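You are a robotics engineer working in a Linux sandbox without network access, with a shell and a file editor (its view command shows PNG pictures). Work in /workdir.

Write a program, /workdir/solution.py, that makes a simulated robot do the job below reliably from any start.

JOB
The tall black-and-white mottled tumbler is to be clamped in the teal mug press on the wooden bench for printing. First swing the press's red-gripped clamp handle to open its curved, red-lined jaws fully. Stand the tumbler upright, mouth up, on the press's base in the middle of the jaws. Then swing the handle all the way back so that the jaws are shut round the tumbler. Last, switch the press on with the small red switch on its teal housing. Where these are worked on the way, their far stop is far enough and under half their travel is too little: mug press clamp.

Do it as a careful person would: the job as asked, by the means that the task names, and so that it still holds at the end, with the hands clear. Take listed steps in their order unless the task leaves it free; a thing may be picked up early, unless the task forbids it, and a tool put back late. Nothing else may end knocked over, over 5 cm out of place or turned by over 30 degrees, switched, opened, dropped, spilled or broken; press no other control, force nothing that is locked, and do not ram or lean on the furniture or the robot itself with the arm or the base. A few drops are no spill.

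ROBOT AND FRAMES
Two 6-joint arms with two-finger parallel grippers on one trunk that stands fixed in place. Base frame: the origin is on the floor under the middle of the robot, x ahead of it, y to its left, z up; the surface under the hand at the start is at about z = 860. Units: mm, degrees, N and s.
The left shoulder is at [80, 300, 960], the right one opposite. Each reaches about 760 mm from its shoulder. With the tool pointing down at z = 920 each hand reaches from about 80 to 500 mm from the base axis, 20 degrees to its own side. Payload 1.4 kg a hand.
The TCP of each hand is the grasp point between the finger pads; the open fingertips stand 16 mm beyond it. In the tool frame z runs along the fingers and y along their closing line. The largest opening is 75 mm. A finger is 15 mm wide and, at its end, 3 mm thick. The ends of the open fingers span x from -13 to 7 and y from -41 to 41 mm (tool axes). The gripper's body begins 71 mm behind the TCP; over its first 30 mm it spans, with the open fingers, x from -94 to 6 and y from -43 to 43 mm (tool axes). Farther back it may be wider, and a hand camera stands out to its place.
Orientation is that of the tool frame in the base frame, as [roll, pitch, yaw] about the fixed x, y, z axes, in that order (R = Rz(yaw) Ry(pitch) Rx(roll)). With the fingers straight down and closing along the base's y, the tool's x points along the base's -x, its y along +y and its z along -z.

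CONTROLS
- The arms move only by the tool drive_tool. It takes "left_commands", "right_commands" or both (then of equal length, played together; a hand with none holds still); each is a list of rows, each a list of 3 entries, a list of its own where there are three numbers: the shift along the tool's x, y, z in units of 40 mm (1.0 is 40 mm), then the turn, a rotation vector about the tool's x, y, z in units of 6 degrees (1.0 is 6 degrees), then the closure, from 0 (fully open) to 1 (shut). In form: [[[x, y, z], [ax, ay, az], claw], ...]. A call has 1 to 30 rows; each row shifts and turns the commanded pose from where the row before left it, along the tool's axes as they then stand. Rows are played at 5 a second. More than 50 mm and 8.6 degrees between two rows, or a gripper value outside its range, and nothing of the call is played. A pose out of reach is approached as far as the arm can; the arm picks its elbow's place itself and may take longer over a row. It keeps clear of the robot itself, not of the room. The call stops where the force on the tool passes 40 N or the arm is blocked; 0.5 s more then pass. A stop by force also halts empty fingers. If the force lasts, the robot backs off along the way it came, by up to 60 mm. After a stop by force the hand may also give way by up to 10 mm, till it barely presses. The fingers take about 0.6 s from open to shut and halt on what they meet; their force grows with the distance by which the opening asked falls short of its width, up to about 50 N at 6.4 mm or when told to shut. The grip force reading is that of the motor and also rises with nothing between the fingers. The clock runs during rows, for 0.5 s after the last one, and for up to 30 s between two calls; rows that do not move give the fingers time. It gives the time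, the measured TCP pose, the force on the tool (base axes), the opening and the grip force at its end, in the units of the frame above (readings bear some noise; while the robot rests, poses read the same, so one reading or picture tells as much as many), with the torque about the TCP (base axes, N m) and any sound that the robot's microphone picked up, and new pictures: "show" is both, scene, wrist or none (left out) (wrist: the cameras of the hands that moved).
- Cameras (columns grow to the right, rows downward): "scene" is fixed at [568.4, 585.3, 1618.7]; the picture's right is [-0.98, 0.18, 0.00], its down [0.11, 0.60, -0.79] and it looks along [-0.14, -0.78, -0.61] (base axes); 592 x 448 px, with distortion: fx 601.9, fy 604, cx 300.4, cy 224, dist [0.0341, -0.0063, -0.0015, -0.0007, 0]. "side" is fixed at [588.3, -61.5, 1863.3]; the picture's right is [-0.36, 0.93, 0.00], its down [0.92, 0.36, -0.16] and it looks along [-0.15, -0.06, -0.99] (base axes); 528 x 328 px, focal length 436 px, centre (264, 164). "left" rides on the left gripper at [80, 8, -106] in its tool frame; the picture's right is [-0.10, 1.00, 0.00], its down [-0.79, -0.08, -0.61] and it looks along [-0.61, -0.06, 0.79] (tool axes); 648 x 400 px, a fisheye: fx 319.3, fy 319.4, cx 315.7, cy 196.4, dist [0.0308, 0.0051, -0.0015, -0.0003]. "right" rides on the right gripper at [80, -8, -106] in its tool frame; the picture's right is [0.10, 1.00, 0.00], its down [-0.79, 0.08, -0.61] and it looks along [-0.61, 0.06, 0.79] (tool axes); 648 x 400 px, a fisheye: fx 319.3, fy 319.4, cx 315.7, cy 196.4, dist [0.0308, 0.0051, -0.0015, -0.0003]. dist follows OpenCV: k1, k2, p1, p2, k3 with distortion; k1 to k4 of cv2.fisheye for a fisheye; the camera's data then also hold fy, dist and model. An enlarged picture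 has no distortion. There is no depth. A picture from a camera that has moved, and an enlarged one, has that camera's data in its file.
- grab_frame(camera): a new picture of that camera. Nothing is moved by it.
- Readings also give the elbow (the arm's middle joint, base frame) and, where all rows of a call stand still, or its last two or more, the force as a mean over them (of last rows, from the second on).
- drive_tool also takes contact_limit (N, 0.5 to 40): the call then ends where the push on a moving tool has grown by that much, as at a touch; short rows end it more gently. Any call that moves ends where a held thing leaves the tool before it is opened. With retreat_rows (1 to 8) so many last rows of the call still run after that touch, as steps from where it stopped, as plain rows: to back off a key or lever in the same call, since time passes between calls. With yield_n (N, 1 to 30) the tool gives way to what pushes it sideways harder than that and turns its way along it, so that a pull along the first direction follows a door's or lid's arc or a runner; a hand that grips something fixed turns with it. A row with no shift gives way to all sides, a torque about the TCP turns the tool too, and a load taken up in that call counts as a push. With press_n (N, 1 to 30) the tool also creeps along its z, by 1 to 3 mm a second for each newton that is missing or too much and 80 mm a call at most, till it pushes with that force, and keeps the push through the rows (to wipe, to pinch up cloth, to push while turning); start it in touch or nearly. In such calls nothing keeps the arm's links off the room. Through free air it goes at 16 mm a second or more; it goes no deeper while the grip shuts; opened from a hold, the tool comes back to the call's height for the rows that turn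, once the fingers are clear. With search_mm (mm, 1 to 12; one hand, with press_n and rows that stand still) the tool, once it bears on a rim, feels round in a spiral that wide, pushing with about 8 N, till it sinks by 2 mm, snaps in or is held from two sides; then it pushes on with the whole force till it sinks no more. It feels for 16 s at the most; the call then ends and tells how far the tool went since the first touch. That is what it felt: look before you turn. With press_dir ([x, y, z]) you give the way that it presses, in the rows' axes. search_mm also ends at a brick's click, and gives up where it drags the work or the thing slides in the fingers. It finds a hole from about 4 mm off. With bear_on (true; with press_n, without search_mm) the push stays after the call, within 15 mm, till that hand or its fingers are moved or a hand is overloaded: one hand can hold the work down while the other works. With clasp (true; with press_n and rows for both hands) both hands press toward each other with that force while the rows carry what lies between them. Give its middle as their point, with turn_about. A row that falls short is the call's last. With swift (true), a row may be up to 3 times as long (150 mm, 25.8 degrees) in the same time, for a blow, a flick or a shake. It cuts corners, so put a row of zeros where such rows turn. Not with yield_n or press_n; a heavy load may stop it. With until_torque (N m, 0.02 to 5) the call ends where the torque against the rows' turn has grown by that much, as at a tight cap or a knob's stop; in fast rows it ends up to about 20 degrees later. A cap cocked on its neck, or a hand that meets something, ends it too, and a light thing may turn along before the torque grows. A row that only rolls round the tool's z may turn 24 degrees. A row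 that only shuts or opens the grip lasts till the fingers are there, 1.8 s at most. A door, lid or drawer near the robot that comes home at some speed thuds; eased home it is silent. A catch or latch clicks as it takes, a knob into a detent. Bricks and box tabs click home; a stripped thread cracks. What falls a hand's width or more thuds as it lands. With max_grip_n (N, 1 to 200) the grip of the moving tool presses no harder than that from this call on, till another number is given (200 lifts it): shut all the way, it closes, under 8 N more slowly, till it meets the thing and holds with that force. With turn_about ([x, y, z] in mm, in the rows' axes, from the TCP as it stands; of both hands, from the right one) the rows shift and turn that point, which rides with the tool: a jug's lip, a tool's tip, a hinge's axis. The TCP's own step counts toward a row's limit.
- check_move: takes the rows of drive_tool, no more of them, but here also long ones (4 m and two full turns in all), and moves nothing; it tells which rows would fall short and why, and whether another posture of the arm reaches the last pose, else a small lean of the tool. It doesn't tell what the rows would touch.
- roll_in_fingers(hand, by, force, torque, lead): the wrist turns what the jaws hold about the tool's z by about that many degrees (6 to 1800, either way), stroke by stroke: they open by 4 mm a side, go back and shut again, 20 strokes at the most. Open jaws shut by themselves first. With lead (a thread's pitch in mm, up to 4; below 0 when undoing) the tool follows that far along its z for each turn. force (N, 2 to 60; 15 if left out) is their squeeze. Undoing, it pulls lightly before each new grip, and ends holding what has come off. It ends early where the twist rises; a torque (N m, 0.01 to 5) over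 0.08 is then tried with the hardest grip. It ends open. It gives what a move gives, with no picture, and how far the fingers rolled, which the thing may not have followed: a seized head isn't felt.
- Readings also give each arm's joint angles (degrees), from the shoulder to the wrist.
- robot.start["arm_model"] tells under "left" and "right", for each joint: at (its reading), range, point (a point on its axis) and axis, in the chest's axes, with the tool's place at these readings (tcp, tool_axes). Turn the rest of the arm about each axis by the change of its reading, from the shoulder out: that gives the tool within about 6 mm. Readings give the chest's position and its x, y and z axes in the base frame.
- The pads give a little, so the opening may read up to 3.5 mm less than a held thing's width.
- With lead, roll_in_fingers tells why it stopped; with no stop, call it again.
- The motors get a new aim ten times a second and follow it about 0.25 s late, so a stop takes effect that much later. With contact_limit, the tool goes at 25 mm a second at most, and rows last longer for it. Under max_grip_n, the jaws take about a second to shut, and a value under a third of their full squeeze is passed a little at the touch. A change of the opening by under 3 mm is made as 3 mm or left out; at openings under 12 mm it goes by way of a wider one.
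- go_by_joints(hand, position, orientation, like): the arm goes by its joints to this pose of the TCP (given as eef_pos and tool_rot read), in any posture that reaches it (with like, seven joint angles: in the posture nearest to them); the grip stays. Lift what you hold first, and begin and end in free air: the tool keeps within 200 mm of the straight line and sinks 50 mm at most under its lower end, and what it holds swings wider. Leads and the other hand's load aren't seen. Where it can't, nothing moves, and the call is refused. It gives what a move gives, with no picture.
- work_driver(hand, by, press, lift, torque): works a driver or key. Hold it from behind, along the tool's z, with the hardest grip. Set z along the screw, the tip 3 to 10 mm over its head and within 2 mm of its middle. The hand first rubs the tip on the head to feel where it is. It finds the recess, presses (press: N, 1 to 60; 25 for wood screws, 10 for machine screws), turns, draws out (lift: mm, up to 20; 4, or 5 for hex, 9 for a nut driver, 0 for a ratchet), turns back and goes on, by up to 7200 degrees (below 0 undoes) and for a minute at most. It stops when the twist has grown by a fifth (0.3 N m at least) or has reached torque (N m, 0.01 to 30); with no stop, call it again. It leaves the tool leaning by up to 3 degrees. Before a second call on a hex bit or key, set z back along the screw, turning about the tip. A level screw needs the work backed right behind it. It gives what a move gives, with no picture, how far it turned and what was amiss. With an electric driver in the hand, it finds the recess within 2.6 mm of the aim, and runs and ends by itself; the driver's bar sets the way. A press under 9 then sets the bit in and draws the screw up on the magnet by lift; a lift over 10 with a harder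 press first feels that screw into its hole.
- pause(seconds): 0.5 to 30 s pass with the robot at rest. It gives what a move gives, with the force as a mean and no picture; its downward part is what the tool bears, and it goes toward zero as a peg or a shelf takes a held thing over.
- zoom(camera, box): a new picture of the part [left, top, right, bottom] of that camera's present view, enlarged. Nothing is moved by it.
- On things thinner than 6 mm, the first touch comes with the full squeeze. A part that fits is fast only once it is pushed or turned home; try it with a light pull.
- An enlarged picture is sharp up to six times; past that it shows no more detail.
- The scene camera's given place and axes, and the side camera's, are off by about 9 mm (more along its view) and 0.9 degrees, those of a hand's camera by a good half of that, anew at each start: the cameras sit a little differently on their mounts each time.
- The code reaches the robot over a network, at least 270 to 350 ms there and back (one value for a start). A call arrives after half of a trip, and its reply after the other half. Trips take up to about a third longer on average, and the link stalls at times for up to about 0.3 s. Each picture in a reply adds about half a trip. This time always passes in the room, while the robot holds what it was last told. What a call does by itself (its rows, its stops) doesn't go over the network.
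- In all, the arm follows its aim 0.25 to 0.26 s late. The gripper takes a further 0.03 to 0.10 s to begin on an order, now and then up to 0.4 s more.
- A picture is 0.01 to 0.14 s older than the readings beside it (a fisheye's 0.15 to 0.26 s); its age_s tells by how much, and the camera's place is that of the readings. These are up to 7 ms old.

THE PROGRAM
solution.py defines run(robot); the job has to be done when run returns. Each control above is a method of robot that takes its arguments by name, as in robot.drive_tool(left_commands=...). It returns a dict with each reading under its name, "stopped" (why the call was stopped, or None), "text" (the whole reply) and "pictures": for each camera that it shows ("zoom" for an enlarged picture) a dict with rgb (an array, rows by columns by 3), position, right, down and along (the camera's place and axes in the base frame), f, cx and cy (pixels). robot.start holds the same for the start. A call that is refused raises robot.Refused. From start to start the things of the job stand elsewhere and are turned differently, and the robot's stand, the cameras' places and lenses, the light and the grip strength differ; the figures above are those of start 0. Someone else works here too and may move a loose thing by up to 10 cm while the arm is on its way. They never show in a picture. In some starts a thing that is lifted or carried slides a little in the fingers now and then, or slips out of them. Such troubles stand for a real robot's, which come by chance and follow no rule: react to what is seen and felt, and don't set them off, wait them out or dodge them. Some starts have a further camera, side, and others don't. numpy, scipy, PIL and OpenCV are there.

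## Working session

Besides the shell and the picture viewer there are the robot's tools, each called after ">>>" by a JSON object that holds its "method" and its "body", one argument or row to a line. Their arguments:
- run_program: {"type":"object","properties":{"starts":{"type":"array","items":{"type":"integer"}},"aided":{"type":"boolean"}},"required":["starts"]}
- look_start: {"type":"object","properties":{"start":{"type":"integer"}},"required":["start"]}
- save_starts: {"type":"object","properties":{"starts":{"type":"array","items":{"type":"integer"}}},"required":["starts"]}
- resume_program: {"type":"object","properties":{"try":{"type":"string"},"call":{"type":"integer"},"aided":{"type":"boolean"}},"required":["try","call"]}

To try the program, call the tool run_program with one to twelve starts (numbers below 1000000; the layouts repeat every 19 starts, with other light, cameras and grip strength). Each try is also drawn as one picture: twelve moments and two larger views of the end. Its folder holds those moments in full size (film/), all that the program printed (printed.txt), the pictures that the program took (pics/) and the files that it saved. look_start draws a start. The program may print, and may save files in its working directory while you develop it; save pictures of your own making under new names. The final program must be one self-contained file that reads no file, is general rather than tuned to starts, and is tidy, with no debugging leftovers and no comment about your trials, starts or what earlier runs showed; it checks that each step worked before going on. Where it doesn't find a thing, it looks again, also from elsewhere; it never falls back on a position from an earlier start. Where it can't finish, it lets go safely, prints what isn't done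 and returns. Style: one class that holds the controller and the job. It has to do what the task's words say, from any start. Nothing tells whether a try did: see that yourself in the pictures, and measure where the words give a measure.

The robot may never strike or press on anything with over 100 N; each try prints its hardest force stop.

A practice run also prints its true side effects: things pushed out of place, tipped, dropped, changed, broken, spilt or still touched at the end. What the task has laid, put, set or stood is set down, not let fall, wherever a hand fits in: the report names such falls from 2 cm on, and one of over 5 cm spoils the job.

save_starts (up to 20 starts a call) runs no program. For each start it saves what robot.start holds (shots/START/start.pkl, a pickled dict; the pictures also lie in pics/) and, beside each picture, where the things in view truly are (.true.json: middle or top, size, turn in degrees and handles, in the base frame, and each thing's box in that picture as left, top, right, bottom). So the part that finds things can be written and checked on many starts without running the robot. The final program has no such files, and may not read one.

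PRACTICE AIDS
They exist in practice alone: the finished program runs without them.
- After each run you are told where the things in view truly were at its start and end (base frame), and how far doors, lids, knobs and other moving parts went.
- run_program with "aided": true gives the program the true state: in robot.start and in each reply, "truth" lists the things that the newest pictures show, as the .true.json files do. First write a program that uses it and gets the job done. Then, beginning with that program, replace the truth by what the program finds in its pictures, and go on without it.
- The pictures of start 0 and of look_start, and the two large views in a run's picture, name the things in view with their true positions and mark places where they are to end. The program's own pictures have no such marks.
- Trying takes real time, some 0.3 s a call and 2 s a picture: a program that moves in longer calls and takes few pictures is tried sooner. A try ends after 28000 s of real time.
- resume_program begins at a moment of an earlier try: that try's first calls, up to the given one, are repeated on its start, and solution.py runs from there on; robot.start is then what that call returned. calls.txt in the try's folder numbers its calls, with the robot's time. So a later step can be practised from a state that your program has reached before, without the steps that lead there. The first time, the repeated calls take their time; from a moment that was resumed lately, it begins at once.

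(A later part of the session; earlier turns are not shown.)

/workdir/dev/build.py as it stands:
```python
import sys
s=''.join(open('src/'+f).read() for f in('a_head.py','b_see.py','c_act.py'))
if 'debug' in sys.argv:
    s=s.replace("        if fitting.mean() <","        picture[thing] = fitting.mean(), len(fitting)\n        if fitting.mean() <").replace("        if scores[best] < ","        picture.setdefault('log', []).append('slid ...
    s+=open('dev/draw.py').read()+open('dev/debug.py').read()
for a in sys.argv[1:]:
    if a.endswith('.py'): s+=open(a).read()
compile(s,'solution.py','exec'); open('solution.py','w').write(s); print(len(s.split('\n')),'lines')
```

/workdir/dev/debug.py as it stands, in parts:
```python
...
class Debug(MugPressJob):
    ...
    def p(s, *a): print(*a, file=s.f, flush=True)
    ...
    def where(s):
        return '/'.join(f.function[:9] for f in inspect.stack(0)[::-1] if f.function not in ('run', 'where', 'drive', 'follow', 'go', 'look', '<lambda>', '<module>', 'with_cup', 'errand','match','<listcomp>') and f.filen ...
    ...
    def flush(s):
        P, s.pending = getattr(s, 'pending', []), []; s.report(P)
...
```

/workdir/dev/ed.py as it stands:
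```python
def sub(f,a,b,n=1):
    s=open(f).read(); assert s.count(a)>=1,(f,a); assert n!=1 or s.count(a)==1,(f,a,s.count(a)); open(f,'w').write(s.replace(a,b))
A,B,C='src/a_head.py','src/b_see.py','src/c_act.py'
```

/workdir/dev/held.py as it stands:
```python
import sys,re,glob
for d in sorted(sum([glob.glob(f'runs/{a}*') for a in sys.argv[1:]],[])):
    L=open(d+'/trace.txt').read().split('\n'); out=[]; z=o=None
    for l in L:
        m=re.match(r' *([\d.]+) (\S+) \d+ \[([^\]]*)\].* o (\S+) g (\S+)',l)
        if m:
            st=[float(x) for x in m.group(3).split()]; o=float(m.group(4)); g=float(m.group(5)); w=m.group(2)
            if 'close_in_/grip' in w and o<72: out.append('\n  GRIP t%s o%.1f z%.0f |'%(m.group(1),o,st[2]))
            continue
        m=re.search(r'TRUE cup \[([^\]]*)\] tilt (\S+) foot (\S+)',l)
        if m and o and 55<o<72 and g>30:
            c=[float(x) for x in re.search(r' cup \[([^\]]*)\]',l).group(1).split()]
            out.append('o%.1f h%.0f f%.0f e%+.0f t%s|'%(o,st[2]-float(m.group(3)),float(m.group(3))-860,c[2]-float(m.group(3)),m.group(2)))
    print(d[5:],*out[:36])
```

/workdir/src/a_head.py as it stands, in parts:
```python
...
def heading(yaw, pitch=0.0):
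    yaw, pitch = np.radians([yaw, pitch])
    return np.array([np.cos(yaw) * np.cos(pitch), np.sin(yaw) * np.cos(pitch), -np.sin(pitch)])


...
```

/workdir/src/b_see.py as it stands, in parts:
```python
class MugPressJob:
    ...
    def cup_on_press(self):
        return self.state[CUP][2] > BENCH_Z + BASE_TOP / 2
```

>>> {"method": "run_program", "body": {
  "starts": [22,23,28,31],
  "aided": true
}}

```text
start 22: the program ran to its end; ended at 252 s after 98 calls; force stops 0; side effects: none; picture: runs/016_start22/film.png
truly, at the start (base frame, mm): mug press clamp middle [613.0, -125.0, 928.0], turned to 0.0 degrees (shut 0.0, open 40.0); tall tumbler middle [408.0, -142.0, 965.0], turned 105.0 degrees; mug press cuff top [640.0, -160.0, 882.0], turned -90.0 degrees; mug press power switch middle [560.0, -288.0, 912.0], turned to -0.0 degrees (shut 0.0, open 44.0); jar candle middle [497.0, 412.0, 900.0], turned -12.0 degrees; craft paint bottle middle [585.0, 370.0, 907.0], turned -160.0 degrees; badge blank middle [440.0, 100.0, 864.0], turned 90.0 degrees; craft bench column 3 top drawer middle [542.0, 275.0, 706.0], slid to 0.0 (shut 0.0, open 410.0); badge blank middle [515.0, 100.0, 864.0], turned 90.0 degrees; craft bench column 4 top drawer middle [547.0, -171.0, 727.0], slid to 0.0 (shut 0.0, open 410.0); badge press middle [635.0, 230.0, 922.0], turned -90.0 degrees; mug press middle [660.0, -200.0, 935.0], turned -90.0 degrees; badge blank middle [590.0, 100.0, 864.0], turned 90.0 degrees; twine spool middle [667.0, 389.0, 890.0], turned -154.0 degrees; tag engraver start button middle [564.0, 550.0, 913.0], slid to -0.0 (shut 0.0, open 3.0); badge press lever middle [691.0, 230.0, 1084.0], turned to -0.0 degrees (shut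 0.0, open 65.0)
truly, at the end (base frame, mm): mug press clamp middle [613.0, -126.0, 928.0], turned to 0.0 degrees (shut 0.0, open 40.0); tall tumbler middle [642.0, -165.0, 987.0], turned 93.0 degrees; mug press cuff top [640.0, -160.0, 882.0], turned -90.0 degrees; mug press power switch middle [560.0, -288.0, 920.0], turned to 44.0 degrees (shut 0.0, open 44.0); jar candle middle [497.0, 412.0, 900.0], turned -12.0 degrees; craft paint bottle middle [585.0, 370.0, 907.0], turned -160.0 degrees; badge blank middle [440.0, 100.0, 864.0], turned 90.0 degrees; craft bench column 3 top drawer middle [542.0, 275.0, 706.0], slid to 0.0 (shut 0.0, open 410.0); badge blank middle [515.0, 100.0, 864.0], turned 90.0 degrees; badge press middle [635.0, 230.0, 922.0], turned -90.0 degrees; badge blank middle [590.0, 100.0, 864.0], turned 90.0 degrees; twine spool middle [667.0, 389.0, 890.0], turned -154.0 degrees; tag engraver start button middle [564.0, 550.0, 913.0], slid to -0.0 (shut 0.0, open 3.0); badge press lever middle [691.0, 230.0, 1084.0], turned to -0.0 degrees (shut 0.0, open 65.0); pet tag middle [430.0, 660.0, 861.0], turned -90.0 degrees; mug press middle [660.0, -200.0, 935.0], turned -90.0 degrees
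truly, parts that move: mug press clamp turns from 0 (shut) to 40 (open) degrees: 0 at the start, 0 to 40 on the way, 0 at the end; mug press power switch turns from 0 (shut) to 44 (open) degrees: -0 at the start, -0 to 44 on the way, 44 at the end; craft bench column 3 top drawer slides from 0 (shut) to 410 (open) mm: 0 at the start, 0 to 0 on the way, 0 at the end; craft bench column 4 top drawer slides from 0 (shut) to 410 (open) mm: 0 at the start, 0 to 0 on the way, 0 at the end; tag engraver start button slides from 0 (shut) to 3 (open) mm: -0 at the start, -0 to -0 on the way, -0 at the end; badge press lever turns from 0 (shut) to 65 (open) degrees: -0 at the start, -0 to -0 on the way, -0 at the end
The tumbler is clamped in the press, and the press is on.
t 251.6 pics 86

start 23: the program ran to its end; ended at 267 s after 103 calls; force stops 0; side effects: none; picture: runs/016_start23/film.png
truly, at the start (base frame, mm): mug press clamp middle [663.0, -125.0, 928.0], turned to 0.0 degrees (shut 0.0, open 40.0); tall tumbler middle [534.0, -149.0, 965.0], turned -153.0 degrees; mug press cuff top [690.0, -160.0, 882.0], turned -90.0 degrees; mug press power switch middle [610.0, -288.0, 912.0], turned to -0.0 degrees (shut 0.0, open 44.0); jar candle middle [547.0, 412.0, 900.0], turned -12.0 degrees; badge blank middle [490.0, 100.0, 864.0], turned 90.0 degrees; craft paint bottle middle [635.0, 370.0, 907.0], turned -160.0 degrees; badge blank middle [565.0, 100.0, 864.0], turned 90.0 degrees; craft bench column 3 top drawer middle [592.0, 275.0, 706.0], slid to 0.0 (shut 0.0, open 410.0); craft bench column 4 top drawer middle [597.0, -171.0, 727.0], slid to 0.0 (shut 0.0, open 410.0); badge press middle [685.0, 230.0, 922.0], turned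 -90.0 degrees; badge blank middle [640.0, 100.0, 864.0], turned 90.0 degrees; mug press middle [710.0, -200.0, 935.0], turned -90.0 degrees; tag engraver start button middle [614.0, 550.0, 913.0], slid to -0.0 (shut 0.0, open 3.0); twine spool middle [717.0, 389.0, 890.0], turned -154.0 degrees; pet tag middle [480.0, 660.0, 861.0], turned -90.0 degrees
truly, at the end (base frame, mm): mug press clamp middle [663.0, -126.0, 928.0], turned to 0.0 degrees (shut 0.0, open 40.0); tall tumbler middle [691.0, -165.0, 987.0], turned -149.0 degrees; mug press cuff top [690.0, -160.0, 882.0], turned -90.0 degrees; mug press power switch middle [610.0, -288.0, 920.0], turned to 44.0 degrees (shut 0.0, open 44.0); jar candle middle [547.0, 412.0, 900.0], turned -12.0 degrees; badge blank middle [490.0, 100.0, 864.0], turned 90.0 degrees; craft paint bottle middle [635.0, 370.0, 907.0], turned -160.0 degrees; badge blank middle [565.0, 100.0, 864.0], turned 90.0 degrees; craft bench column 3 top drawer middle [592.0, 275.0, 706.0], slid to 0.0 (shut 0.0, open 410.0); badge press middle [685.0, 230.0, 922.0], turned -90.0 degrees; badge blank middle [640.0, 100.0, 864.0], turned 90.0 degrees; tag engraver start button middle [614.0, 550.0, 913.0], slid to -0.0 (shut 0.0, open 3.0); twine spool middle [717.0, 389.0, 890.0], turned -154.0 degrees; pet tag middle [480.0, 660.0, 861.0], turned -90.0 degrees; badge press lever middle [741.0, 230.0, 1084.0], turned to -0.0 degrees (shut 0.0, open 65.0); craft bench column 3 second drawer middle [592.0, 275.0, 523.0], slid to 0.0 (shut 0.0, open 410.0)
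truly, parts that move: mug press clamp turns from 0 (shut) to 40 (open) degrees: 0 at the start, 0 to 40 on the way, 0 at the end; mug press power switch turns from 0 (shut) to 44 (open) degrees: -0 at the start, -0 to 44 on the way, 44 at the end; craft bench column 3 top drawer slides from 0 (shut) to 410 (open) mm: 0 at the start, 0 to 0 on the way, 0 at the end; craft bench column 4 top drawer slides from 0 (shut) to 410 (open) mm: 0 at the start, 0 to 0 on the way, 0 at the end; tag engraver start button slides from 0 (shut) to 3 (open) mm: -0 at the start, -0 to -0 on the way, -0 at the end; badge press lever turns from 0 (shut) to 65 (open) degrees: -0 at the start, -0 to -0 on the way, -0 at the end; craft bench column 3 second drawer slides from 0 (shut) to 410 (open) mm: 0 at the start, 0 to 0 on the way, 0 at the end
The tumbler is clamped in the press, and the press is on.
t 266.6 pics 94

start 28: the program ran to its end; ended at 265 s after 99 calls; force stops 0; side effects: none; picture: runs/016_start28/film.png
truly, at the start (base frame, mm): mug press clamp middle [663.0, -125.0, 928.0], turned to 0.0 degrees (shut 0.0, open 40.0); tall tumbler middle [440.0, -239.0, 965.0], turned 79.0 degrees; mug press cuff top [690.0, -160.0, 882.0], turned -90.0 degrees; mug press power switch middle [610.0, -288.0, 912.0], turned to -0.0 degrees (shut 0.0, open 44.0); jar candle middle [547.0, 412.0, 900.0], turned -12.0 degrees; mug press middle [710.0, -200.0, 935.0], turned -90.0 degrees; badge blank middle [490.0, 100.0, 864.0], turned 90.0 degrees; craft bench column 4 top drawer middle [597.0, -171.0, 727.0], slid to 0.0 (shut 0.0, open 410.0); craft paint bottle middle [635.0, 370.0, 907.0], turned -160.0 degrees; badge blank middle [565.0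, 100.0, 864.0], turned 90.0 degrees; craft bench column 3 top drawer middle [592.0, 275.0, 706.0], slid to 0.0 (shut 0.0, open 410.0); badge press middle [685.0, 230.0, 922.0], turned -90.0 degrees; badge blank middle [640.0, 100.0, 864.0], turned 90.0 degrees; tag engraver start button middle [614.0, 550.0, 913.0], slid to -0.0 (shut 0.0, open 3.0); twine spool middle [717.0, 389.0, 890.0], turned -154.0 degrees; craft bench column 4 second drawer middle [597.0, -171.0, 580.0], slid to 0.0 (shut 0.0, open 410.0)
truly, at the end (base frame, mm): mug press clamp middle [663.0, -126.0, 928.0], turned to 0.0 degrees (shut 0.0, open 40.0); tall tumbler middle [693.0, -166.0, 987.0], turned 83.0 degrees; mug press cuff top [690.0, -160.0, 882.0], turned -90.0 degrees; mug press power switch middle [610.0, -288.0, 920.0], turned to 44.0 degrees (shut 0.0, open 44.0); jar candle middle [547.0, 412.0, 900.0], turned -12.0 degrees; badge blank middle [490.0, 100.0, 864.0], turned 90.0 degrees; craft paint bottle middle [635.0, 370.0, 907.0], turned -160.0 degrees; badge blank middle [565.0, 100.0, 864.0], turned 90.0 degrees; craft bench column 3 top drawer middle [592.0, 275.0, 706.0], slid to 0.0 (shut 0.0, open 410.0); badge press middle [685.0, 230.0, 922.0], turned -90.0 degrees; badge blank middle [640.0, 100.0, 864.0], turned 90.0 degrees; tag engraver start button middle [614.0, 550.0, 913.0], slid to -0.0 (shut 0.0, open 3.0); twine spool middle [717.0, 389.0, 890.0], turned -154.0 degrees; pet tag middle [480.0, 660.0, 861.0], turned -90.0 degrees; badge press lever middle [741.0, 230.0, 1084.0], turned to -0.0 degrees (shut 0.0, open 65.0); mug press middle [710.0, -200.0, 935.0], turned -90.0 degrees
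truly, parts that move: mug press clamp turns from 0 (shut) to 40 (open) degrees: 0 at the start, 0 to 40 on the way, 0 at the end; mug press power switch turns from 0 (shut) to 44 (open) degrees: -0 at the start, -0 to 44 on the way, 44 at the end; craft bench column 4 top drawer slides from 0 (shut) to 410 (open) mm: 0 at the start, 0 to 0 on the way, 0 at the end; craft bench column 3 top drawer slides from 0 (shut) to 410 (open) mm: 0 at the start, 0 to 0 on the way, 0 at the end; tag engraver start button slides from 0 (shut) to 3 (open) mm: -0 at the start, -0 to -0 on the way, -0 at the end; craft bench column 4 second drawer slides from 0 (shut) to 410 (open) mm: 0 at the start, 0 to 0 on the way, 0 at the end; badge press lever turns from 0 (shut) to 65 (open) degrees: -0 at the start, -0 to -0 on the way, -0 at the end
The tumbler is clamped in the press, and the press is on.
t 264.9 pics 90

start 31: the program ran to its end; ended at 267 s after 106 calls; force stops 0; side effects: none; picture: runs/016_start31/film.png
truly, at the start (base frame, mm): mug press clamp middle [613.0, -125.0, 928.0], turned to 0.0 degrees (shut 0.0, open 40.0); tall tumbler middle [393.0, -64.0, 965.0], turned 149.0 degrees; mug press cuff top [640.0, -160.0, 882.0], turned -90.0 degrees; mug press power switch middle [560.0, -288.0, 912.0], turned to -0.0 degrees (shut 0.0, open 44.0); jar candle middle [497.0, 412.0, 900.0], turned -12.0 degrees; craft paint bottle middle [585.0, 370.0, 907.0], turned -160.0 degrees; badge blank middle [440.0, 100.0, 864.0], turned 90.0 degrees; badge blank middle [515.0, 100.0, 864.0], turned 90.0 degrees; craft bench column 3 top drawer middle [542.0, 275.0, 706.0], slid to 0.0 (shut 0.0, open 410.0); craft bench column 4 top drawer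 middle [547.0, -171.0, 727.0], slid to 0.0 (shut 0.0, open 410.0); badge press middle [635.0, 230.0, 922.0], turned -90.0 degrees; mug press middle [660.0, -200.0, 935.0], turned -90.0 degrees; badge blank middle [590.0, 100.0, 864.0], turned 90.0 degrees; twine spool middle [667.0, 389.0, 890.0], turned -154.0 degrees; tag engraver start button middle [564.0, 550.0, 913.0], slid to -0.0 (shut 0.0, open 3.0); badge press lever middle [691.0, 230.0, 1084.0], turned to -0.0 degrees (shut 0.0, open 65.0)
truly, at the end (base frame, mm): mug press clamp middle [613.0, -126.0, 928.0], turned to 0.0 degrees (shut 0.0, open 40.0); tall tumbler middle [640.0, -165.0, 987.0], turned 127.0 degrees; mug press cuff top [640.0, -160.0, 882.0], turned -90.0 degrees; mug press power switch middle [560.0, -288.0, 920.0], turned to 44.0 degrees (shut 0.0, open 44.0); jar candle middle [497.0, 412.0, 900.0], turned -12.0 degrees; craft paint bottle middle [585.0, 370.0, 907.0], turned -160.0 degrees; badge blank middle [440.0, 100.0, 864.0], turned 90.0 degrees; badge blank middle [515.0, 100.0, 864.0], turned 90.0 degrees; craft bench column 3 top drawer middle [542.0, 275.0, 706.0], slid to 0.0 (shut 0.0, open 410.0); badge press middle [635.0, 230.0, 922.0], turned -90.0 degrees; badge blank middle [590.0, 100.0, 864.0], turned 90.0 degrees; twine spool middle [667.0, 389.0, 890.0], turned -154.0 degrees; tag engraver start button middle [564.0, 550.0, 913.0], slid to -0.0 (shut 0.0, open 3.0); badge press lever middle [691.0, 230.0, 1084.0], turned to -0.0 degrees (shut 0.0, open 65.0); pet tag middle [430.0, 660.0, 861.0], turned -90.0 degrees; mug press middle [660.0, -200.0, 935.0], turned -90.0 degrees
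truly, parts that move: mug press clamp turns from 0 (shut) to 40 (open) degrees: 0 at the start, 0 to 40 on the way, 0 at the end; mug press power switch turns from 0 (shut) to 44 (open) degrees: -0 at the start, -0 to 44 on the way, 44 at the end; craft bench column 3 top drawer slides from 0 (shut) to 410 (open) mm: 0 at the start, 0 to 0 on the way, 0 at the end; craft bench column 4 top drawer slides from 0 (shut) to 410 (open) mm: 0 at the start, 0 to 0 on the way, 0 at the end; tag engraver start button slides from 0 (shut) to 3 (open) mm: -0 at the start, -0 to -0 on the way, -0 at the end; badge press lever turns from 0 (shut) to 65 (open) degrees: -0 at the start, -0 to -0 on the way, -0 at the end
The tumbler is clamped in the press, and the press is on.
t 266.1 pics 95
```

```bash
cd /workdir; python dev/sum.py 016; python dev/held.py 016; grep -ho 'slide[-0-9]*/[.0-9]*' runs/016*/trace.txt | tr '\n' ' '
```

```text
016_start22 catch [10, 18, 24, 27, 31, 31, 20] sw [3, 7, 11] seat (3.0, -4.0) maxtilt 2.0 moves [] picks 2 stops [] bad 0 side True  
016_start23 catch [11, 17, 24, 31, 28, 16] sw [3, 7, 9] seat (2.0, -5.0) maxtilt 3.0 moves [] picks 2 stops [] bad 1 side True  
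016_start28 catch [10, 18, 26, 29, 28, 17] sw [5, 7] seat (4.0, -4.0) maxtilt 2.0 moves [] picks 2 stops [] bad 2 side True  
016_start31 catch [9, 20, 22, 28, 30, 25, 15] sw [6, 7, 6] seat (1.0, -2.0) maxtilt 2.0 moves [([393.0, -64.0], [399.0, -60.0])] picks 2 stops [] bad 4 side True  
016_start22 
  GRIP t28.8 o68.6 z977 | o68.6 h118 f19 e+1 t1| o68.6 h122 f18 e+2 t2| 
  GRIP t139.8 o68.4 z976 | o68.4 h118 f15 e+2 t0| o68.4 h116 f16 e-0 t2| o68.4 h114 f39 e-1 t1| o68.4 h114 f35 e+0 t1| o68.4 h113 f36 e-3 t1| o68.4 h114 f38 e-3 t1| o68.4 h113 f37 e-2 t1|
016_start23 
  GRIP t29.8 o68.6 z975 | o68.6 h117 f19 e+1 t1| o68.6 h117 f19 e+1 t2| o68.6 h120 f14 e+3 t3| 
  GRIP t149.7 o68.1 z975 | o68.1 h117 f19 e+2 t1| o68.1 h118 f19 e+1 t2| o65.5 h116 f16 e+1 t2| o65.5 h116 f17 e+1 t1| o65.5 h116 f36 e+1 t1| o65.5 h116 f34 e-1 t1| o65.5 h115 f37 e-1 t1| o65.5 h117 f35 e-0 t1|
016_start28 
  GRIP t30.6 o65.5 z977 | o65.5 h118 f18 e+1 t1| o65.5 h119 f17 e+4 t2| o65.5 h121 f15 e+4 t2| 
  GRIP t152.0 o65.5 z972 | o65.5 h114 f19 e+1 t0| o65.5 h114 f18 e+2 t1| o65.5 h112 f17 e+1 t1| o65.5 h113 f15 e+2 t0| o65.5 h114 f33 e+3 t1| o65.5 h114 f32 e+3 t1| o65.5 h113 f32 e+2 t1| o65.5 h114 f33 e+2 t1|
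016_start31 
  GRIP t31.5 o65.1 z975 | o66.2 h146 f0 e+1 t0| o66.2 h148 f9 e+2 t2| o66.2 h147 f20 e+2 t0| 
  GRIP t147.7 o64.8 z974 | o64.8 h116 f18 e+0 t1| o64.8 h113 f18 e+0 t1| o64.8 h113 f19 e+1 t1| o64.8 h111 f34 e+0 t0| o64.8 h112 f35 e-1 t0| o64.8 h112 f37 e-1 t0| o64.8 h112 f37 e-1 t1|
slide0/0.80 slide3/0.75 slide0/0.71 slide0/0.81 slide3/0.79 slide0/0.77 slide3/0.77 slide0/0.79 slide0/0.73 slide0/0.83 slide0/0.80 slide0/0.81 slide0/0.73 slide0/0.75 slide3/0.74 slide0/0.82 slide0/0.85 slide0/0.83 slide3/0.85 slide0/0.85 slide0/0.82 slide0/0.88 slide0/0.81 slide0/0.80 slide0/0.81 slide0/0.79 slide0/0.81 slide0/0.82 slide0/0.79 slide0/0.79 slide0/0.77 slide0/0.75 slide30/0.50 slide0/0.49 slide0/0.49 slide0/0.83 slide-3/0.83 slide0/0.84 slide0/0.83 slide3/0.85 slide0/0.85 slide0/0.84 
```

```bash
cd /workdir && cat > dev/x_stress.py <<'E'

class Proxy:
    def __init__(s, robot):
        s.r = robot; s.Refused = robot.Refused; s.job = None
        s.start = dict(robot.start, pictures={k: v for k, v in robot.start['pictures'].items() if k != 'side'})
        s.rng = np.random.default_rng(int(abs(robot.start['pictures']['scene']['position'][0]) * 1000)); s.nudges = 0
    def grab_frame(s, **k): return s.r.grab_frame(**k)
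    def drive_tool(s, right_commands, **k):
        j = s.job; rows = [list(r) for r in right_commands]; w = j.where()
        if j.held is not None and j.claw == 1 and len(rows) > 3 and 'set_down' not in w and s.rng.random() < SLIP_P:
            i = s.rng.integers(0, len(rows) - 3); rows[i][2] = rows[i + 1][2] = 0.0; j.p('      INJECT slip row', i, 'of', len(rows))
        reply = s.r.drive_tool(right_commands=rows, **k)
        if j.held is None and 'cup' in j.known and 'pick_cup' in w and 'grip' not in w and 'relax' not in w and not j.cup_on_press() and s.rng.random() < NUDGE_P:
            a = s.rng.random() * 360; d = heading(a)[:2] * s.rng.uniform(25, 100); j.state[5:7] += d; j.p('      INJECT nudge', d)
        return reply
SLIP_P, NUDGE_P = 0.25, 0.12
def run(robot):
    px = Proxy(robot); j = px.job = Debug(px)
    try: j.run()
    except Exception: j.p(traceback.format_exc()); print(traceback.format_exc()[-600:])
    j.flush(); print('t', j.readings['clock'], 'pics', j.n)
E
python dev/build.py debug dev/x_stress.py
```

```text
1315 lines
```

>>> {"method": "run_program", "body": {
  "starts": [40,47,49,54,38,48],
  "aided": true
}}

```text
start 40: the program ran to its end; ended at 316 s after 125 calls; force stops 0; side effects: none; picture: runs/017_start40/film.png
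truly, at the start (base frame, mm): mug press clamp middle [613.0, -125.0, 928.0], turned to 0.0 degrees (shut 0.0, open 40.0); tall tumbler middle [374.0, -159.0, 965.0], turned -113.0 degrees; mug press cuff top [640.0, -160.0, 882.0], turned -90.0 degrees; mug press power switch middle [560.0, -288.0, 912.0], turned to -0.0 degrees (shut 0.0, open 44.0); jar candle middle [497.0, 412.0, 900.0], turned -12.0 degrees; craft paint bottle middle [585.0, 370.0, 907.0], turned -160.0 degrees; badge blank middle [440.0, 100.0, 864.0], turned 90.0 degrees; craft bench column 3 top drawer middle [542.0, 275.0, 706.0], slid to 0.0 (shut 0.0, open 410.0); badge blank middle [515.0, 100.0, 864.0], turned 90.0 degrees; craft bench column 4 top drawer middle [547.0, -171.0, 727.0], slid to 0.0 (shut 0.0, open 410.0); badge press middle [635.0, 230.0, 922.0], turned -90.0 degrees; mug press middle [660.0, -200.0, 935.0], turned -90.0 degrees; badge blank middle [590.0, 100.0, 864.0], turned 90.0 degrees; twine spool middle [667.0, 389.0, 890.0], turned -154.0 degrees; tag engraver start button middle [564.0, 550.0, 913.0], slid to -0.0 (shut 0.0, open 3.0); pet tag middle [430.0, 660.0, 861.0], turned -90.0 degrees
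truly, at the end (base frame, mm): mug press clamp middle [613.0, -126.0, 928.0], turned to 0.0 degrees (shut 0.0, open 40.0); tall tumbler middle [639.0, -166.0, 987.0], turned -126.0 degrees; mug press cuff top [640.0, -160.0, 882.0], turned -90.0 degrees; mug press power switch middle [560.0, -288.0, 920.0], turned to 44.0 degrees (shut 0.0, open 44.0); jar candle middle [497.0, 412.0, 900.0], turned -12.0 degrees; craft paint bottle middle [585.0, 370.0, 907.0], turned -160.0 degrees; badge blank middle [440.0, 100.0, 864.0], turned 90.0 degrees; craft bench column 3 top drawer middle [542.0, 275.0, 706.0], slid to 0.0 (shut 0.0, open 410.0); badge blank middle [515.0, 100.0, 864.0], turned 90.0 degrees; badge press middle [635.0, 230.0, 922.0], turned -90.0 degrees; badge blank middle [590.0, 100.0, 864.0], turned 90.0 degrees; twine spool middle [667.0, 389.0, 890.0], turned -154.0 degrees; tag engraver start button middle [564.0, 550.0, 913.0], slid to -0.0 (shut 0.0, open 3.0); pet tag middle [430.0, 660.0, 861.0], turned -90.0 degrees; badge press lever middle [691.0, 230.0, 1084.0], turned to -0.0 degrees (shut 0.0, open 65.0); mug press middle [660.0, -200.0, 935.0], turned -90.0 degrees
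truly, parts that move: mug press clamp turns from 0 (shut) to 40 (open) degrees: 0 at the start, 0 to 40 on the way, 0 at the end; mug press power switch turns from 0 (shut) to 44 (open) degrees: -0 at the start, -0 to 44 on the way, 44 at the end; craft bench column 3 top drawer slides from 0 (shut) to 410 (open) mm: 0 at the start, 0 to 0 on the way, 0 at the end; craft bench column 4 top drawer slides from 0 (shut) to 410 (open) mm: 0 at the start, 0 to 0 on the way, 0 at the end; tag engraver start button slides from 0 (shut) to 3 (open) mm: -0 at the start, -0 to -0 on the way, -0 at the end; badge press lever turns from 0 (shut) to 65 (open) degrees: -0 at the start, -0 to -0 on the way, -0 at the end
The tumbler is clamped in the press, and the press is on.
t 315.6 pics 115

start 47: the program ran to its end; ended at 406 s after 159 calls; force stops 0; side effects: none; picture: runs/017_start47/film.png
truly, at the start (base frame, mm): mug press clamp middle [663.0, -125.0, 928.0], turned to 0.0 degrees (shut 0.0, open 40.0); tall tumbler middle [440.0, -239.0, 965.0], turned 79.0 degrees; mug press cuff top [690.0, -160.0, 882.0], turned -90.0 degrees; mug press power switch middle [610.0, -288.0, 912.0], turned to -0.0 degrees (shut 0.0, open 44.0); jar candle middle [547.0, 412.0, 900.0], turned -12.0 degrees; badge blank middle [490.0, 100.0, 864.0], turned 90.0 degrees; mug press middle [710.0, -200.0, 935.0], turned -90.0 degrees; craft bench column 4 top drawer middle [597.0, -171.0, 727.0], slid to 0.0 (shut 0.0, open 410.0); craft paint bottle middle [635.0, 370.0, 907.0], turned -160.0 degrees; badge blank middle [565.0, 100.0, 864.0], turned 90.0 degrees; craft bench column 3 top drawer middle [592.0, 275.0, 706.0], slid to 0.0 (shut 0.0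, open 410.0); badge press middle [685.0, 230.0, 922.0], turned -90.0 degrees; badge blank middle [640.0, 100.0, 864.0], turned 90.0 degrees; twine spool middle [717.0, 389.0, 890.0], turned -154.0 degrees; tag engraver start button middle [614.0, 550.0, 913.0], slid to -0.0 (shut 0.0, open 3.0); craft bench column 4 second drawer middle [597.0, -171.0, 580.0], slid to 0.0 (shut 0.0, open 410.0)
truly, at the end (base frame, mm): mug press clamp middle [663.0, -126.0, 928.0], turned to 0.0 degrees (shut 0.0, open 40.0); tall tumbler middle [691.0, -166.0, 987.0], turned 156.0 degrees; mug press cuff top [690.0, -160.0, 882.0], turned -90.0 degrees; mug press power switch middle [610.0, -288.0, 920.0], turned to 44.0 degrees (shut 0.0, open 44.0); jar candle middle [547.0, 412.0, 900.0], turned -12.0 degrees; badge blank middle [490.0, 100.0, 864.0], turned 90.0 degrees; craft paint bottle middle [635.0, 370.0, 907.0], turned -160.0 degrees; badge blank middle [565.0, 100.0, 864.0], turned 90.0 degrees; craft bench column 3 top drawer middle [592.0, 275.0, 706.0], slid to 0.0 (shut 0.0, open 410.0); badge press middle [685.0, 230.0, 922.0], turned -90.0 degrees; badge blank middle [640.0, 100.0, 864.0], turned 90.0 degrees; twine spool middle [717.0, 389.0, 890.0], turned -154.0 degrees; tag engraver start button middle [614.0, 550.0, 913.0], slid to -0.0 (shut 0.0, open 3.0); pet tag middle [480.0, 660.0, 861.0], turned -90.0 degrees; badge press lever middle [741.0, 230.0, 1084.0], turned to -0.0 degrees (shut 0.0, open 65.0); craft bench column 3 second drawer middle [592.0, 275.0, 523.0], slid to 0.0 (shut 0.0, open 410.0)
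truly, parts that move: mug press clamp turns from 0 (shut) to 40 (open) degrees: 0 at the start, 0 to 40 on the way, 0 at the end; mug press power switch turns from 0 (shut) to 44 (open) degrees: -0 at the start, -0 to 44 on the way, 44 at the end; craft bench column 4 top drawer slides from 0 (shut) to 410 (open) mm: 0 at the start, 0 to 0 on the way, 0 at the end; craft bench column 3 top drawer slides from 0 (shut) to 410 (open) mm: 0 at the start, 0 to 0 on the way, 0 at the end; tag engraver start button slides from 0 (shut) to 3 (open) mm: -0 at the start, -0 to -0 on the way, -0 at the end; craft bench column 4 second drawer slides from 0 (shut) to 410 (open) mm: 0 at the start, 0 to 0 on the way, 0 at the end; badge press lever turns from 0 (shut) to 65 (open) degrees: -0 at the start, -0 to -0 on the way, -0 at the end; craft bench column 3 second drawer slides from 0 (shut) to 410 (open) mm: 0 at the start, 0 to 0 on the way, 0 at the end
The tumbler is clamped in the press, and the press is on.
t 405.6 pics 145

start 49: the program ran to its end; ended at 312 s after 124 calls; force stops 0; side effects: spotted tumbler tipped; tall tumbler was let fall 3 cm into its place; picture: runs/017_start49/film.png
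truly, at the start (base frame, mm): mug press clamp middle [613.0, -125.0, 928.0], turned to 0.0 degrees (shut 0.0, open 40.0); tall tumbler middle [443.0, -168.0, 965.0], turned 64.0 degrees; mug press cuff top [640.0, -160.0, 882.0], turned -90.0 degrees; mug press power switch middle [560.0, -288.0, 912.0], turned to -0.0 degrees (shut 0.0, open 44.0); jar candle middle [497.0, 412.0, 900.0], turned -12.0 degrees; craft paint bottle middle [585.0, 370.0, 907.0], turned -160.0 degrees; badge blank middle [440.0, 100.0, 864.0], turned 90.0 degrees; craft bench column 3 top drawer middle [542.0, 275.0, 706.0], slid to 0.0 (shut 0.0, open 410.0); badge blank middle [515.0, 100.0, 864.0], turned 90.0 degrees; craft bench column 4 top drawer middle [547.0, -171.0, 727.0], slid to 0.0 (shut 0.0, open 410.0); badge press middle [635.0, 230.0, 922.0], turned -90.0 degrees; mug press middle [660.0, -200.0, 935.0], turned -90.0 degrees; badge blank middle [590.0, 100.0, 864.0], turned 90.0 degrees; twine spool middle [667.0, 389.0, 890.0], turned -154.0 degrees; tag engraver start button middle [564.0, 550.0, 913.0], slid to -0.0 (shut 0.0, open 3.0); badge press lever middle [691.0, 230.0, 1084.0], turned to -0.0 degrees (shut 0.0, open 65.0)
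truly, at the end (base frame, mm): mug press clamp middle [660.0, -85.0, 928.0], turned to 40.0 degrees (shut 0.0, open 40.0); tall tumbler middle [595.0, -135.0, 941.0], turned 46.0 degrees; mug press cuff top [640.0, -160.0, 882.0], turned -90.0 degrees; mug press power switch middle [560.0, -287.0, 912.0], turned to -0.0 degrees (shut 0.0, open 44.0); jar candle middle [497.0, 412.0, 900.0], turned -12.0 degrees; craft paint bottle middle [585.0, 370.0, 907.0], turned -160.0 degrees; badge blank middle [440.0, 100.0, 864.0], turned 90.0 degrees; craft bench column 3 top drawer middle [542.0, 275.0, 706.0], slid to 0.0 (shut 0.0, open 410.0); badge blank middle [515.0, 100.0, 864.0], turned 90.0 degrees; badge press middle [635.0, 230.0, 922.0], turned -90.0 degrees; badge blank middle [590.0, 100.0, 864.0], turned 90.0 degrees; twine spool middle [667.0, 389.0, 890.0], turned -154.0 degrees; tag engraver start button middle [564.0, 550.0, 913.0], slid to -0.0 (shut 0.0, open 3.0); mug press middle [660.0, -200.0, 935.0], turned -90.0 degrees; badge press lever middle [691.0, 230.0, 1084.0], turned to -0.0 degrees (shut 0.0, open 65.0); pet tag middle [430.0, 660.0, 861.0], turned -90.0 degrees
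truly, parts that move: mug press clamp turns from 0 (shut) to 40 (open) degrees: 0 at the start, 0 to 40 on the way, 40 at the end; mug press power switch turns from 0 (shut) to 44 (open) degrees: -0 at the start, -0 to -0 on the way, -0 at the end; craft bench column 3 top drawer slides from 0 (shut) to 410 (open) mm: 0 at the start, 0 to 0 on the way, 0 at the end; craft bench column 4 top drawer slides from 0 (shut) to 410 (open) mm: 0 at the start, 0 to 0 on the way, 0 at the end; tag engraver start button slides from 0 (shut) to 3 (open) mm: -0 at the start, -0 to -0 on the way, -0 at the end; badge press lever turns from 0 (shut) to 65 (open) degrees: -0 at the start, -0 to -0 on the way, -0 at the end; craft bench column 3 second drawer slides from 0 (shut) to 410 (open) mm: 0 at the start, 0 to 0 on the way, 0 at the end; air purifier door turns from 0 (shut) to 110 (open) degrees: 0 at the start, 0 to 0 on the way, 0 at the end
Stopped: the standing tumbler was not found. Not done: stand the tumbler in the jaws; shut the jaws; switch the press on; take the hand clear.
t 310.1 pics 109

start 54: the program ran to its end; ended at 363 s after 184 calls; force stops 0; side effects: spotted tumbler tipped; spotted tumbler was dropped, not set down; tall tumbler was let fall 4 cm into its place; picture: runs/017_start54/film.png
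truly, at the start (base frame, mm): mug press clamp middle [613.0, -125.0, 928.0], turned to 0.0 degrees (shut 0.0, open 40.0); tall tumbler middle [443.0, -192.0, 965.0], turned -81.0 degrees; mug press cuff top [640.0, -160.0, 882.0], turned -90.0 degrees; mug press power switch middle [560.0, -288.0, 912.0], turned to -0.0 degrees (shut 0.0, open 44.0); jar candle middle [497.0, 412.0, 900.0], turned -12.0 degrees; craft paint bottle middle [585.0, 370.0, 907.0], turned -160.0 degrees; badge blank middle [440.0, 100.0, 864.0], turned 90.0 degrees; craft bench column 3 top drawer middle [542.0, 275.0, 706.0], slid to 0.0 (shut 0.0, open 410.0); badge blank middle [515.0, 100.0, 864.0], turned 90.0 degrees; craft bench column 4 top drawer middle [547.0, -171.0, 727.0], slid to 0.0 (shut 0.0, open 410.0); badge press middle [635.0, 230.0, 922.0], turned -90.0 degrees; mug press middle [660.0, -200.0, 935.0], turned -90.0 degrees; badge blank middle [590.0, 100.0, 864.0], turned 90.0 degrees; twine spool middle [667.0, 389.0, 890.0], turned -154.0 degrees; tag engraver start button middle [564.0, 550.0, 913.0], slid to -0.0 (shut 0.0, open 3.0); badge press lever middle [691.0, 230.0, 1084.0], turned to -0.0 degrees (shut 0.0, open 65.0)
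truly, at the end (base frame, mm): mug press clamp middle [660.0, -85.0, 928.0], turned to 40.0 degrees (shut 0.0, open 40.0); tall tumbler middle [578.0, -167.0, 914.0], turned -69.0 degrees; mug press cuff top [640.0, -160.0, 882.0], turned -90.0 degrees; mug press power switch middle [560.0, -287.0, 912.0], turned to -0.0 degrees (shut 0.0, open 44.0); jar candle middle [497.0, 412.0, 900.0], turned -12.0 degrees; craft paint bottle middle [585.0, 370.0, 907.0], turned -160.0 degrees; badge blank middle [440.0, 100.0, 864.0], turned 90.0 degrees; craft bench column 3 top drawer middle [542.0, 275.0, 706.0], slid to 0.0 (shut 0.0, open 410.0); badge blank middle [515.0, 100.0, 864.0], turned 90.0 degrees; badge press middle [635.0, 230.0, 922.0], turned -90.0 degrees; badge blank middle [590.0, 100.0, 864.0], turned 90.0 degrees; twine spool middle [667.0, 389.0, 890.0], turned -154.0 degrees; tag engraver start button middle [564.0, 550.0, 913.0], slid to -0.0 (shut 0.0, open 3.0); badge press lever middle [691.0, 230.0, 1084.0], turned to -0.0 degrees (shut 0.0, open 65.0); mug press middle [660.0, -200.0, 935.0], turned -90.0 degrees; craft bench column 3 second drawer middle [542.0, 275.0, 523.0], slid to 0.0 (shut 0.0, open 410.0)
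truly, parts that move: mug press clamp turns from 0 (shut) to 40 (open) degrees: 0 at the start, 0 to 40 on the way, 40 at the end; mug press power switch turns from 0 (shut) to 44 (open) degrees: -0 at the start, -0 to -0 on the way, -0 at the end; craft bench column 3 top drawer slides from 0 (shut) to 410 (open) mm: 0 at the start, 0 to 0 on the way, 0 at the end; craft bench column 4 top drawer slides from 0 (shut) to 410 (open) mm: 0 at the start, 0 to 0 on the way, 0 at the end; tag engraver start button slides from 0 (shut) to 3 (open) mm: -0 at the start, -0 to -0 on the way, -0 at the end; badge press lever turns from 0 (shut) to 65 (open) degrees: -0 at the start, -0 to -0 on the way, -0 at the end; craft bench column 3 second drawer slides from 0 (shut) to 410 (open) mm: 0 at the start, 0 to 0 on the way, 0 at the end
Stopped: the tumbler could not be gripped. Not done: stand the tumbler in the jaws; shut the jaws; switch the press on; take the hand clear.
t 360.7 pics 177

start 38: the program ran to its end; ended at 265 s after 106 calls; force stops 0; side effects: none; picture: runs/017_start38/film.png
truly, at the start (base frame, mm): mug press clamp middle [663.0, -125.0, 928.0], turned to 0.0 degrees (shut 0.0, open 40.0); tall tumbler middle [467.0, -26.0, 965.0], turned -40.0 degrees; mug press cuff top [690.0, -160.0, 882.0], turned -90.0 degrees; mug press power switch middle [610.0, -288.0, 912.0], turned to -0.0 degrees (shut 0.0, open 44.0); jar candle middle [547.0, 412.0, 900.0], turned -12.0 degrees; badge blank middle [490.0, 100.0, 864.0], turned 90.0 degrees; craft paint bottle middle [635.0, 370.0, 907.0], turned -160.0 degrees; badge blank middle [565.0, 100.0, 864.0], turned 90.0 degrees; craft bench column 3 top drawer middle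 [592.0, 275.0, 706.0], slid to 0.0 (shut 0.0, open 410.0); craft bench column 4 top drawer middle [597.0, -171.0, 727.0], slid to 0.0 (shut 0.0, open 410.0); badge press middle [685.0, 230.0, 922.0], turned -90.0 degrees; badge blank middle [640.0, 100.0, 864.0], turned 90.0 degrees; mug press middle [710.0, -200.0, 935.0], turned -90.0 degrees; twine spool middle [717.0, 389.0, 890.0], turned -154.0 degrees; tag engraver start button middle [614.0, 550.0, 913.0], slid to -0.0 (shut 0.0, open 3.0); pet tag middle [480.0, 660.0, 861.0], turned -90.0 degrees
truly, at the end (base frame, mm): mug press clamp middle [710.0, -85.0, 928.0], turned to 39.8 degrees (shut 0.0, open 40.0); tall tumbler middle [546.0, -161.0, 965.0], turned -47.0 degrees; mug press cuff top [690.0, -160.0, 882.0], turned -90.0 degrees; mug press power switch middle [610.0, -287.0, 912.0], turned to -0.0 degrees (shut 0.0, open 44.0); jar candle middle [547.0, 412.0, 900.0], turned -12.0 degrees; badge blank middle [490.0, 100.0, 864.0], turned 90.0 degrees; craft paint bottle middle [635.0, 370.0, 907.0], turned -160.0 degrees; badge blank middle [565.0, 100.0, 864.0], turned 90.0 degrees; craft bench column 3 top drawer middle [592.0, 275.0, 706.0], slid to 0.0 (shut 0.0, open 410.0); badge press middle [685.0, 230.0, 922.0], turned -90.0 degrees; badge blank middle [640.0, 100.0, 864.0], turned 90.0 degrees; twine spool middle [717.0, 389.0, 890.0], turned -154.0 degrees; tag engraver start button middle [614.0, 550.0, 913.0], slid to -0.0 (shut 0.0, open 3.0); pet tag middle [480.0, 660.0, 861.0], turned -90.0 degrees; badge press lever middle [741.0, 230.0, 1084.0], turned to -0.0 degrees (shut 0.0, open 65.0); craft bench column 3 second drawer middle [592.0, 275.0, 523.0], slid to 0.0 (shut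 0.0, open 410.0)
truly, parts that move: mug press clamp turns from 0 (shut) to 40 (open) degrees: 0 at the start, 0 to 40 on the way, 39.8 at the end; mug press power switch turns from 0 (shut) to 44 (open) degrees: -0 at the start, -0 to -0 on the way, -0 at the end; craft bench column 3 top drawer slides from 0 (shut) to 410 (open) mm: 0 at the start, 0 to 0 on the way, 0 at the end; craft bench column 4 top drawer slides from 0 (shut) to 410 (open) mm: 0 at the start, 0 to 0 on the way, 0 at the end; tag engraver start button slides from 0 (shut) to 3 (open) mm: -0 at the start, -0 to -0 on the way, -0 at the end; badge press lever turns from 0 (shut) to 65 (open) degrees: -0 at the start, -0 to -0 on the way, -0 at the end; craft bench column 3 second drawer slides from 0 (shut) to 410 (open) mm: 0 at the start, 0 to 0 on the way, 0 at the end
Stopped: the tumbler is out of sight. Not done: stand the tumbler in the jaws; shut the jaws; switch the press on; take the hand clear.
t 262.9 pics 86

start 48: the program ran to its end; ended at 339 s after 142 calls; force stops 0; side effects: none; picture: runs/017_start48/film.png
truly, at the start (base frame, mm): mug press clamp middle [613.0, -125.0, 928.0], turned to 0.0 degrees (shut 0.0, open 40.0); tall tumbler middle [359.0, -179.0, 965.0], turned -27.0 degrees; mug press cuff top [640.0, -160.0, 882.0], turned -90.0 degrees; mug press power switch middle [560.0, -288.0, 912.0], turned to -0.0 degrees (shut 0.0, open 44.0); jar candle middle [497.0, 412.0, 900.0], turned -12.0 degrees; craft paint bottle middle [585.0, 370.0, 907.0], turned -160.0 degrees; badge blank middle [440.0, 100.0, 864.0], turned 90.0 degrees; craft bench column 3 top drawer middle [542.0, 275.0, 706.0], slid to 0.0 (shut 0.0, open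 410.0); badge blank middle [515.0, 100.0, 864.0], turned 90.0 degrees; craft bench column 4 top drawer middle [547.0, -171.0, 727.0], slid to 0.0 (shut 0.0, open 410.0); badge press middle [635.0, 230.0, 922.0], turned -90.0 degrees; mug press middle [660.0, -200.0, 935.0], turned -90.0 degrees; badge blank middle [590.0, 100.0, 864.0], turned 90.0 degrees; twine spool middle [667.0, 389.0, 890.0], turned -154.0 degrees; tag engraver start button middle [564.0, 550.0, 913.0], slid to -0.0 (shut 0.0, open 3.0); pet tag middle [430.0, 660.0, 861.0], turned -90.0 degrees
truly, at the end (base frame, mm): mug press clamp middle [613.0, -126.0, 928.0], turned to 0.0 degrees (shut 0.0, open 40.0); tall tumbler middle [639.0, -165.0, 987.0], turned -19.0 degrees; mug press cuff top [640.0, -160.0, 882.0], turned -90.0 degrees; mug press power switch middle [560.0, -288.0, 920.0], turned to 44.0 degrees (shut 0.0, open 44.0); jar candle middle [497.0, 412.0, 900.0], turned -12.0 degrees; craft paint bottle middle [585.0, 370.0, 907.0], turned -160.0 degrees; badge blank middle [440.0, 100.0, 864.0], turned 90.0 degrees; craft bench column 3 top drawer middle [542.0, 275.0, 706.0], slid to 0.0 (shut 0.0, open 410.0); badge blank middle [515.0, 100.0, 864.0], turned 90.0 degrees; badge press middle [635.0, 230.0, 922.0], turned -90.0 degrees; badge blank middle [590.0, 100.0, 864.0], turned 90.0 degrees; twine spool middle [667.0, 389.0, 890.0], turned -154.0 degrees; tag engraver start button middle [564.0, 550.0, 913.0], slid to -0.0 (shut 0.0, open 3.0); pet tag middle [430.0, 660.0, 861.0], turned -90.0 degrees; badge press lever middle [691.0, 230.0, 1084.0], turned to -0.0 degrees (shut 0.0, open 65.0); mug press middle [660.0, -200.0, 935.0], turned -90.0 degrees
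truly, parts that move: mug press clamp turns from 0 (shut) to 40 (open) degrees: 0 at the start, 0 to 40 on the way, 0 at the end; mug press power switch turns from 0 (shut) to 44 (open) degrees: -0 at the start, -0 to 44 on the way, 44 at the end; craft bench column 3 top drawer slides from 0 (shut) to 410 (open) mm: 0 at the start, 0 to 0 on the way, 0 at the end; craft bench column 4 top drawer slides from 0 (shut) to 410 (open) mm: 0 at the start, 0 to 0 on the way, 0 at the end; tag engraver start button slides from 0 (shut) to 3 (open) mm: -0 at the start, -0 to -0 on the way, -0 at the end; badge press lever turns from 0 (shut) to 65 (open) degrees: -0 at the start, -0 to -0 on the way, -0 at the end
The tumbler is clamped in the press, and the press is on.
t 338.8 pics 128
```

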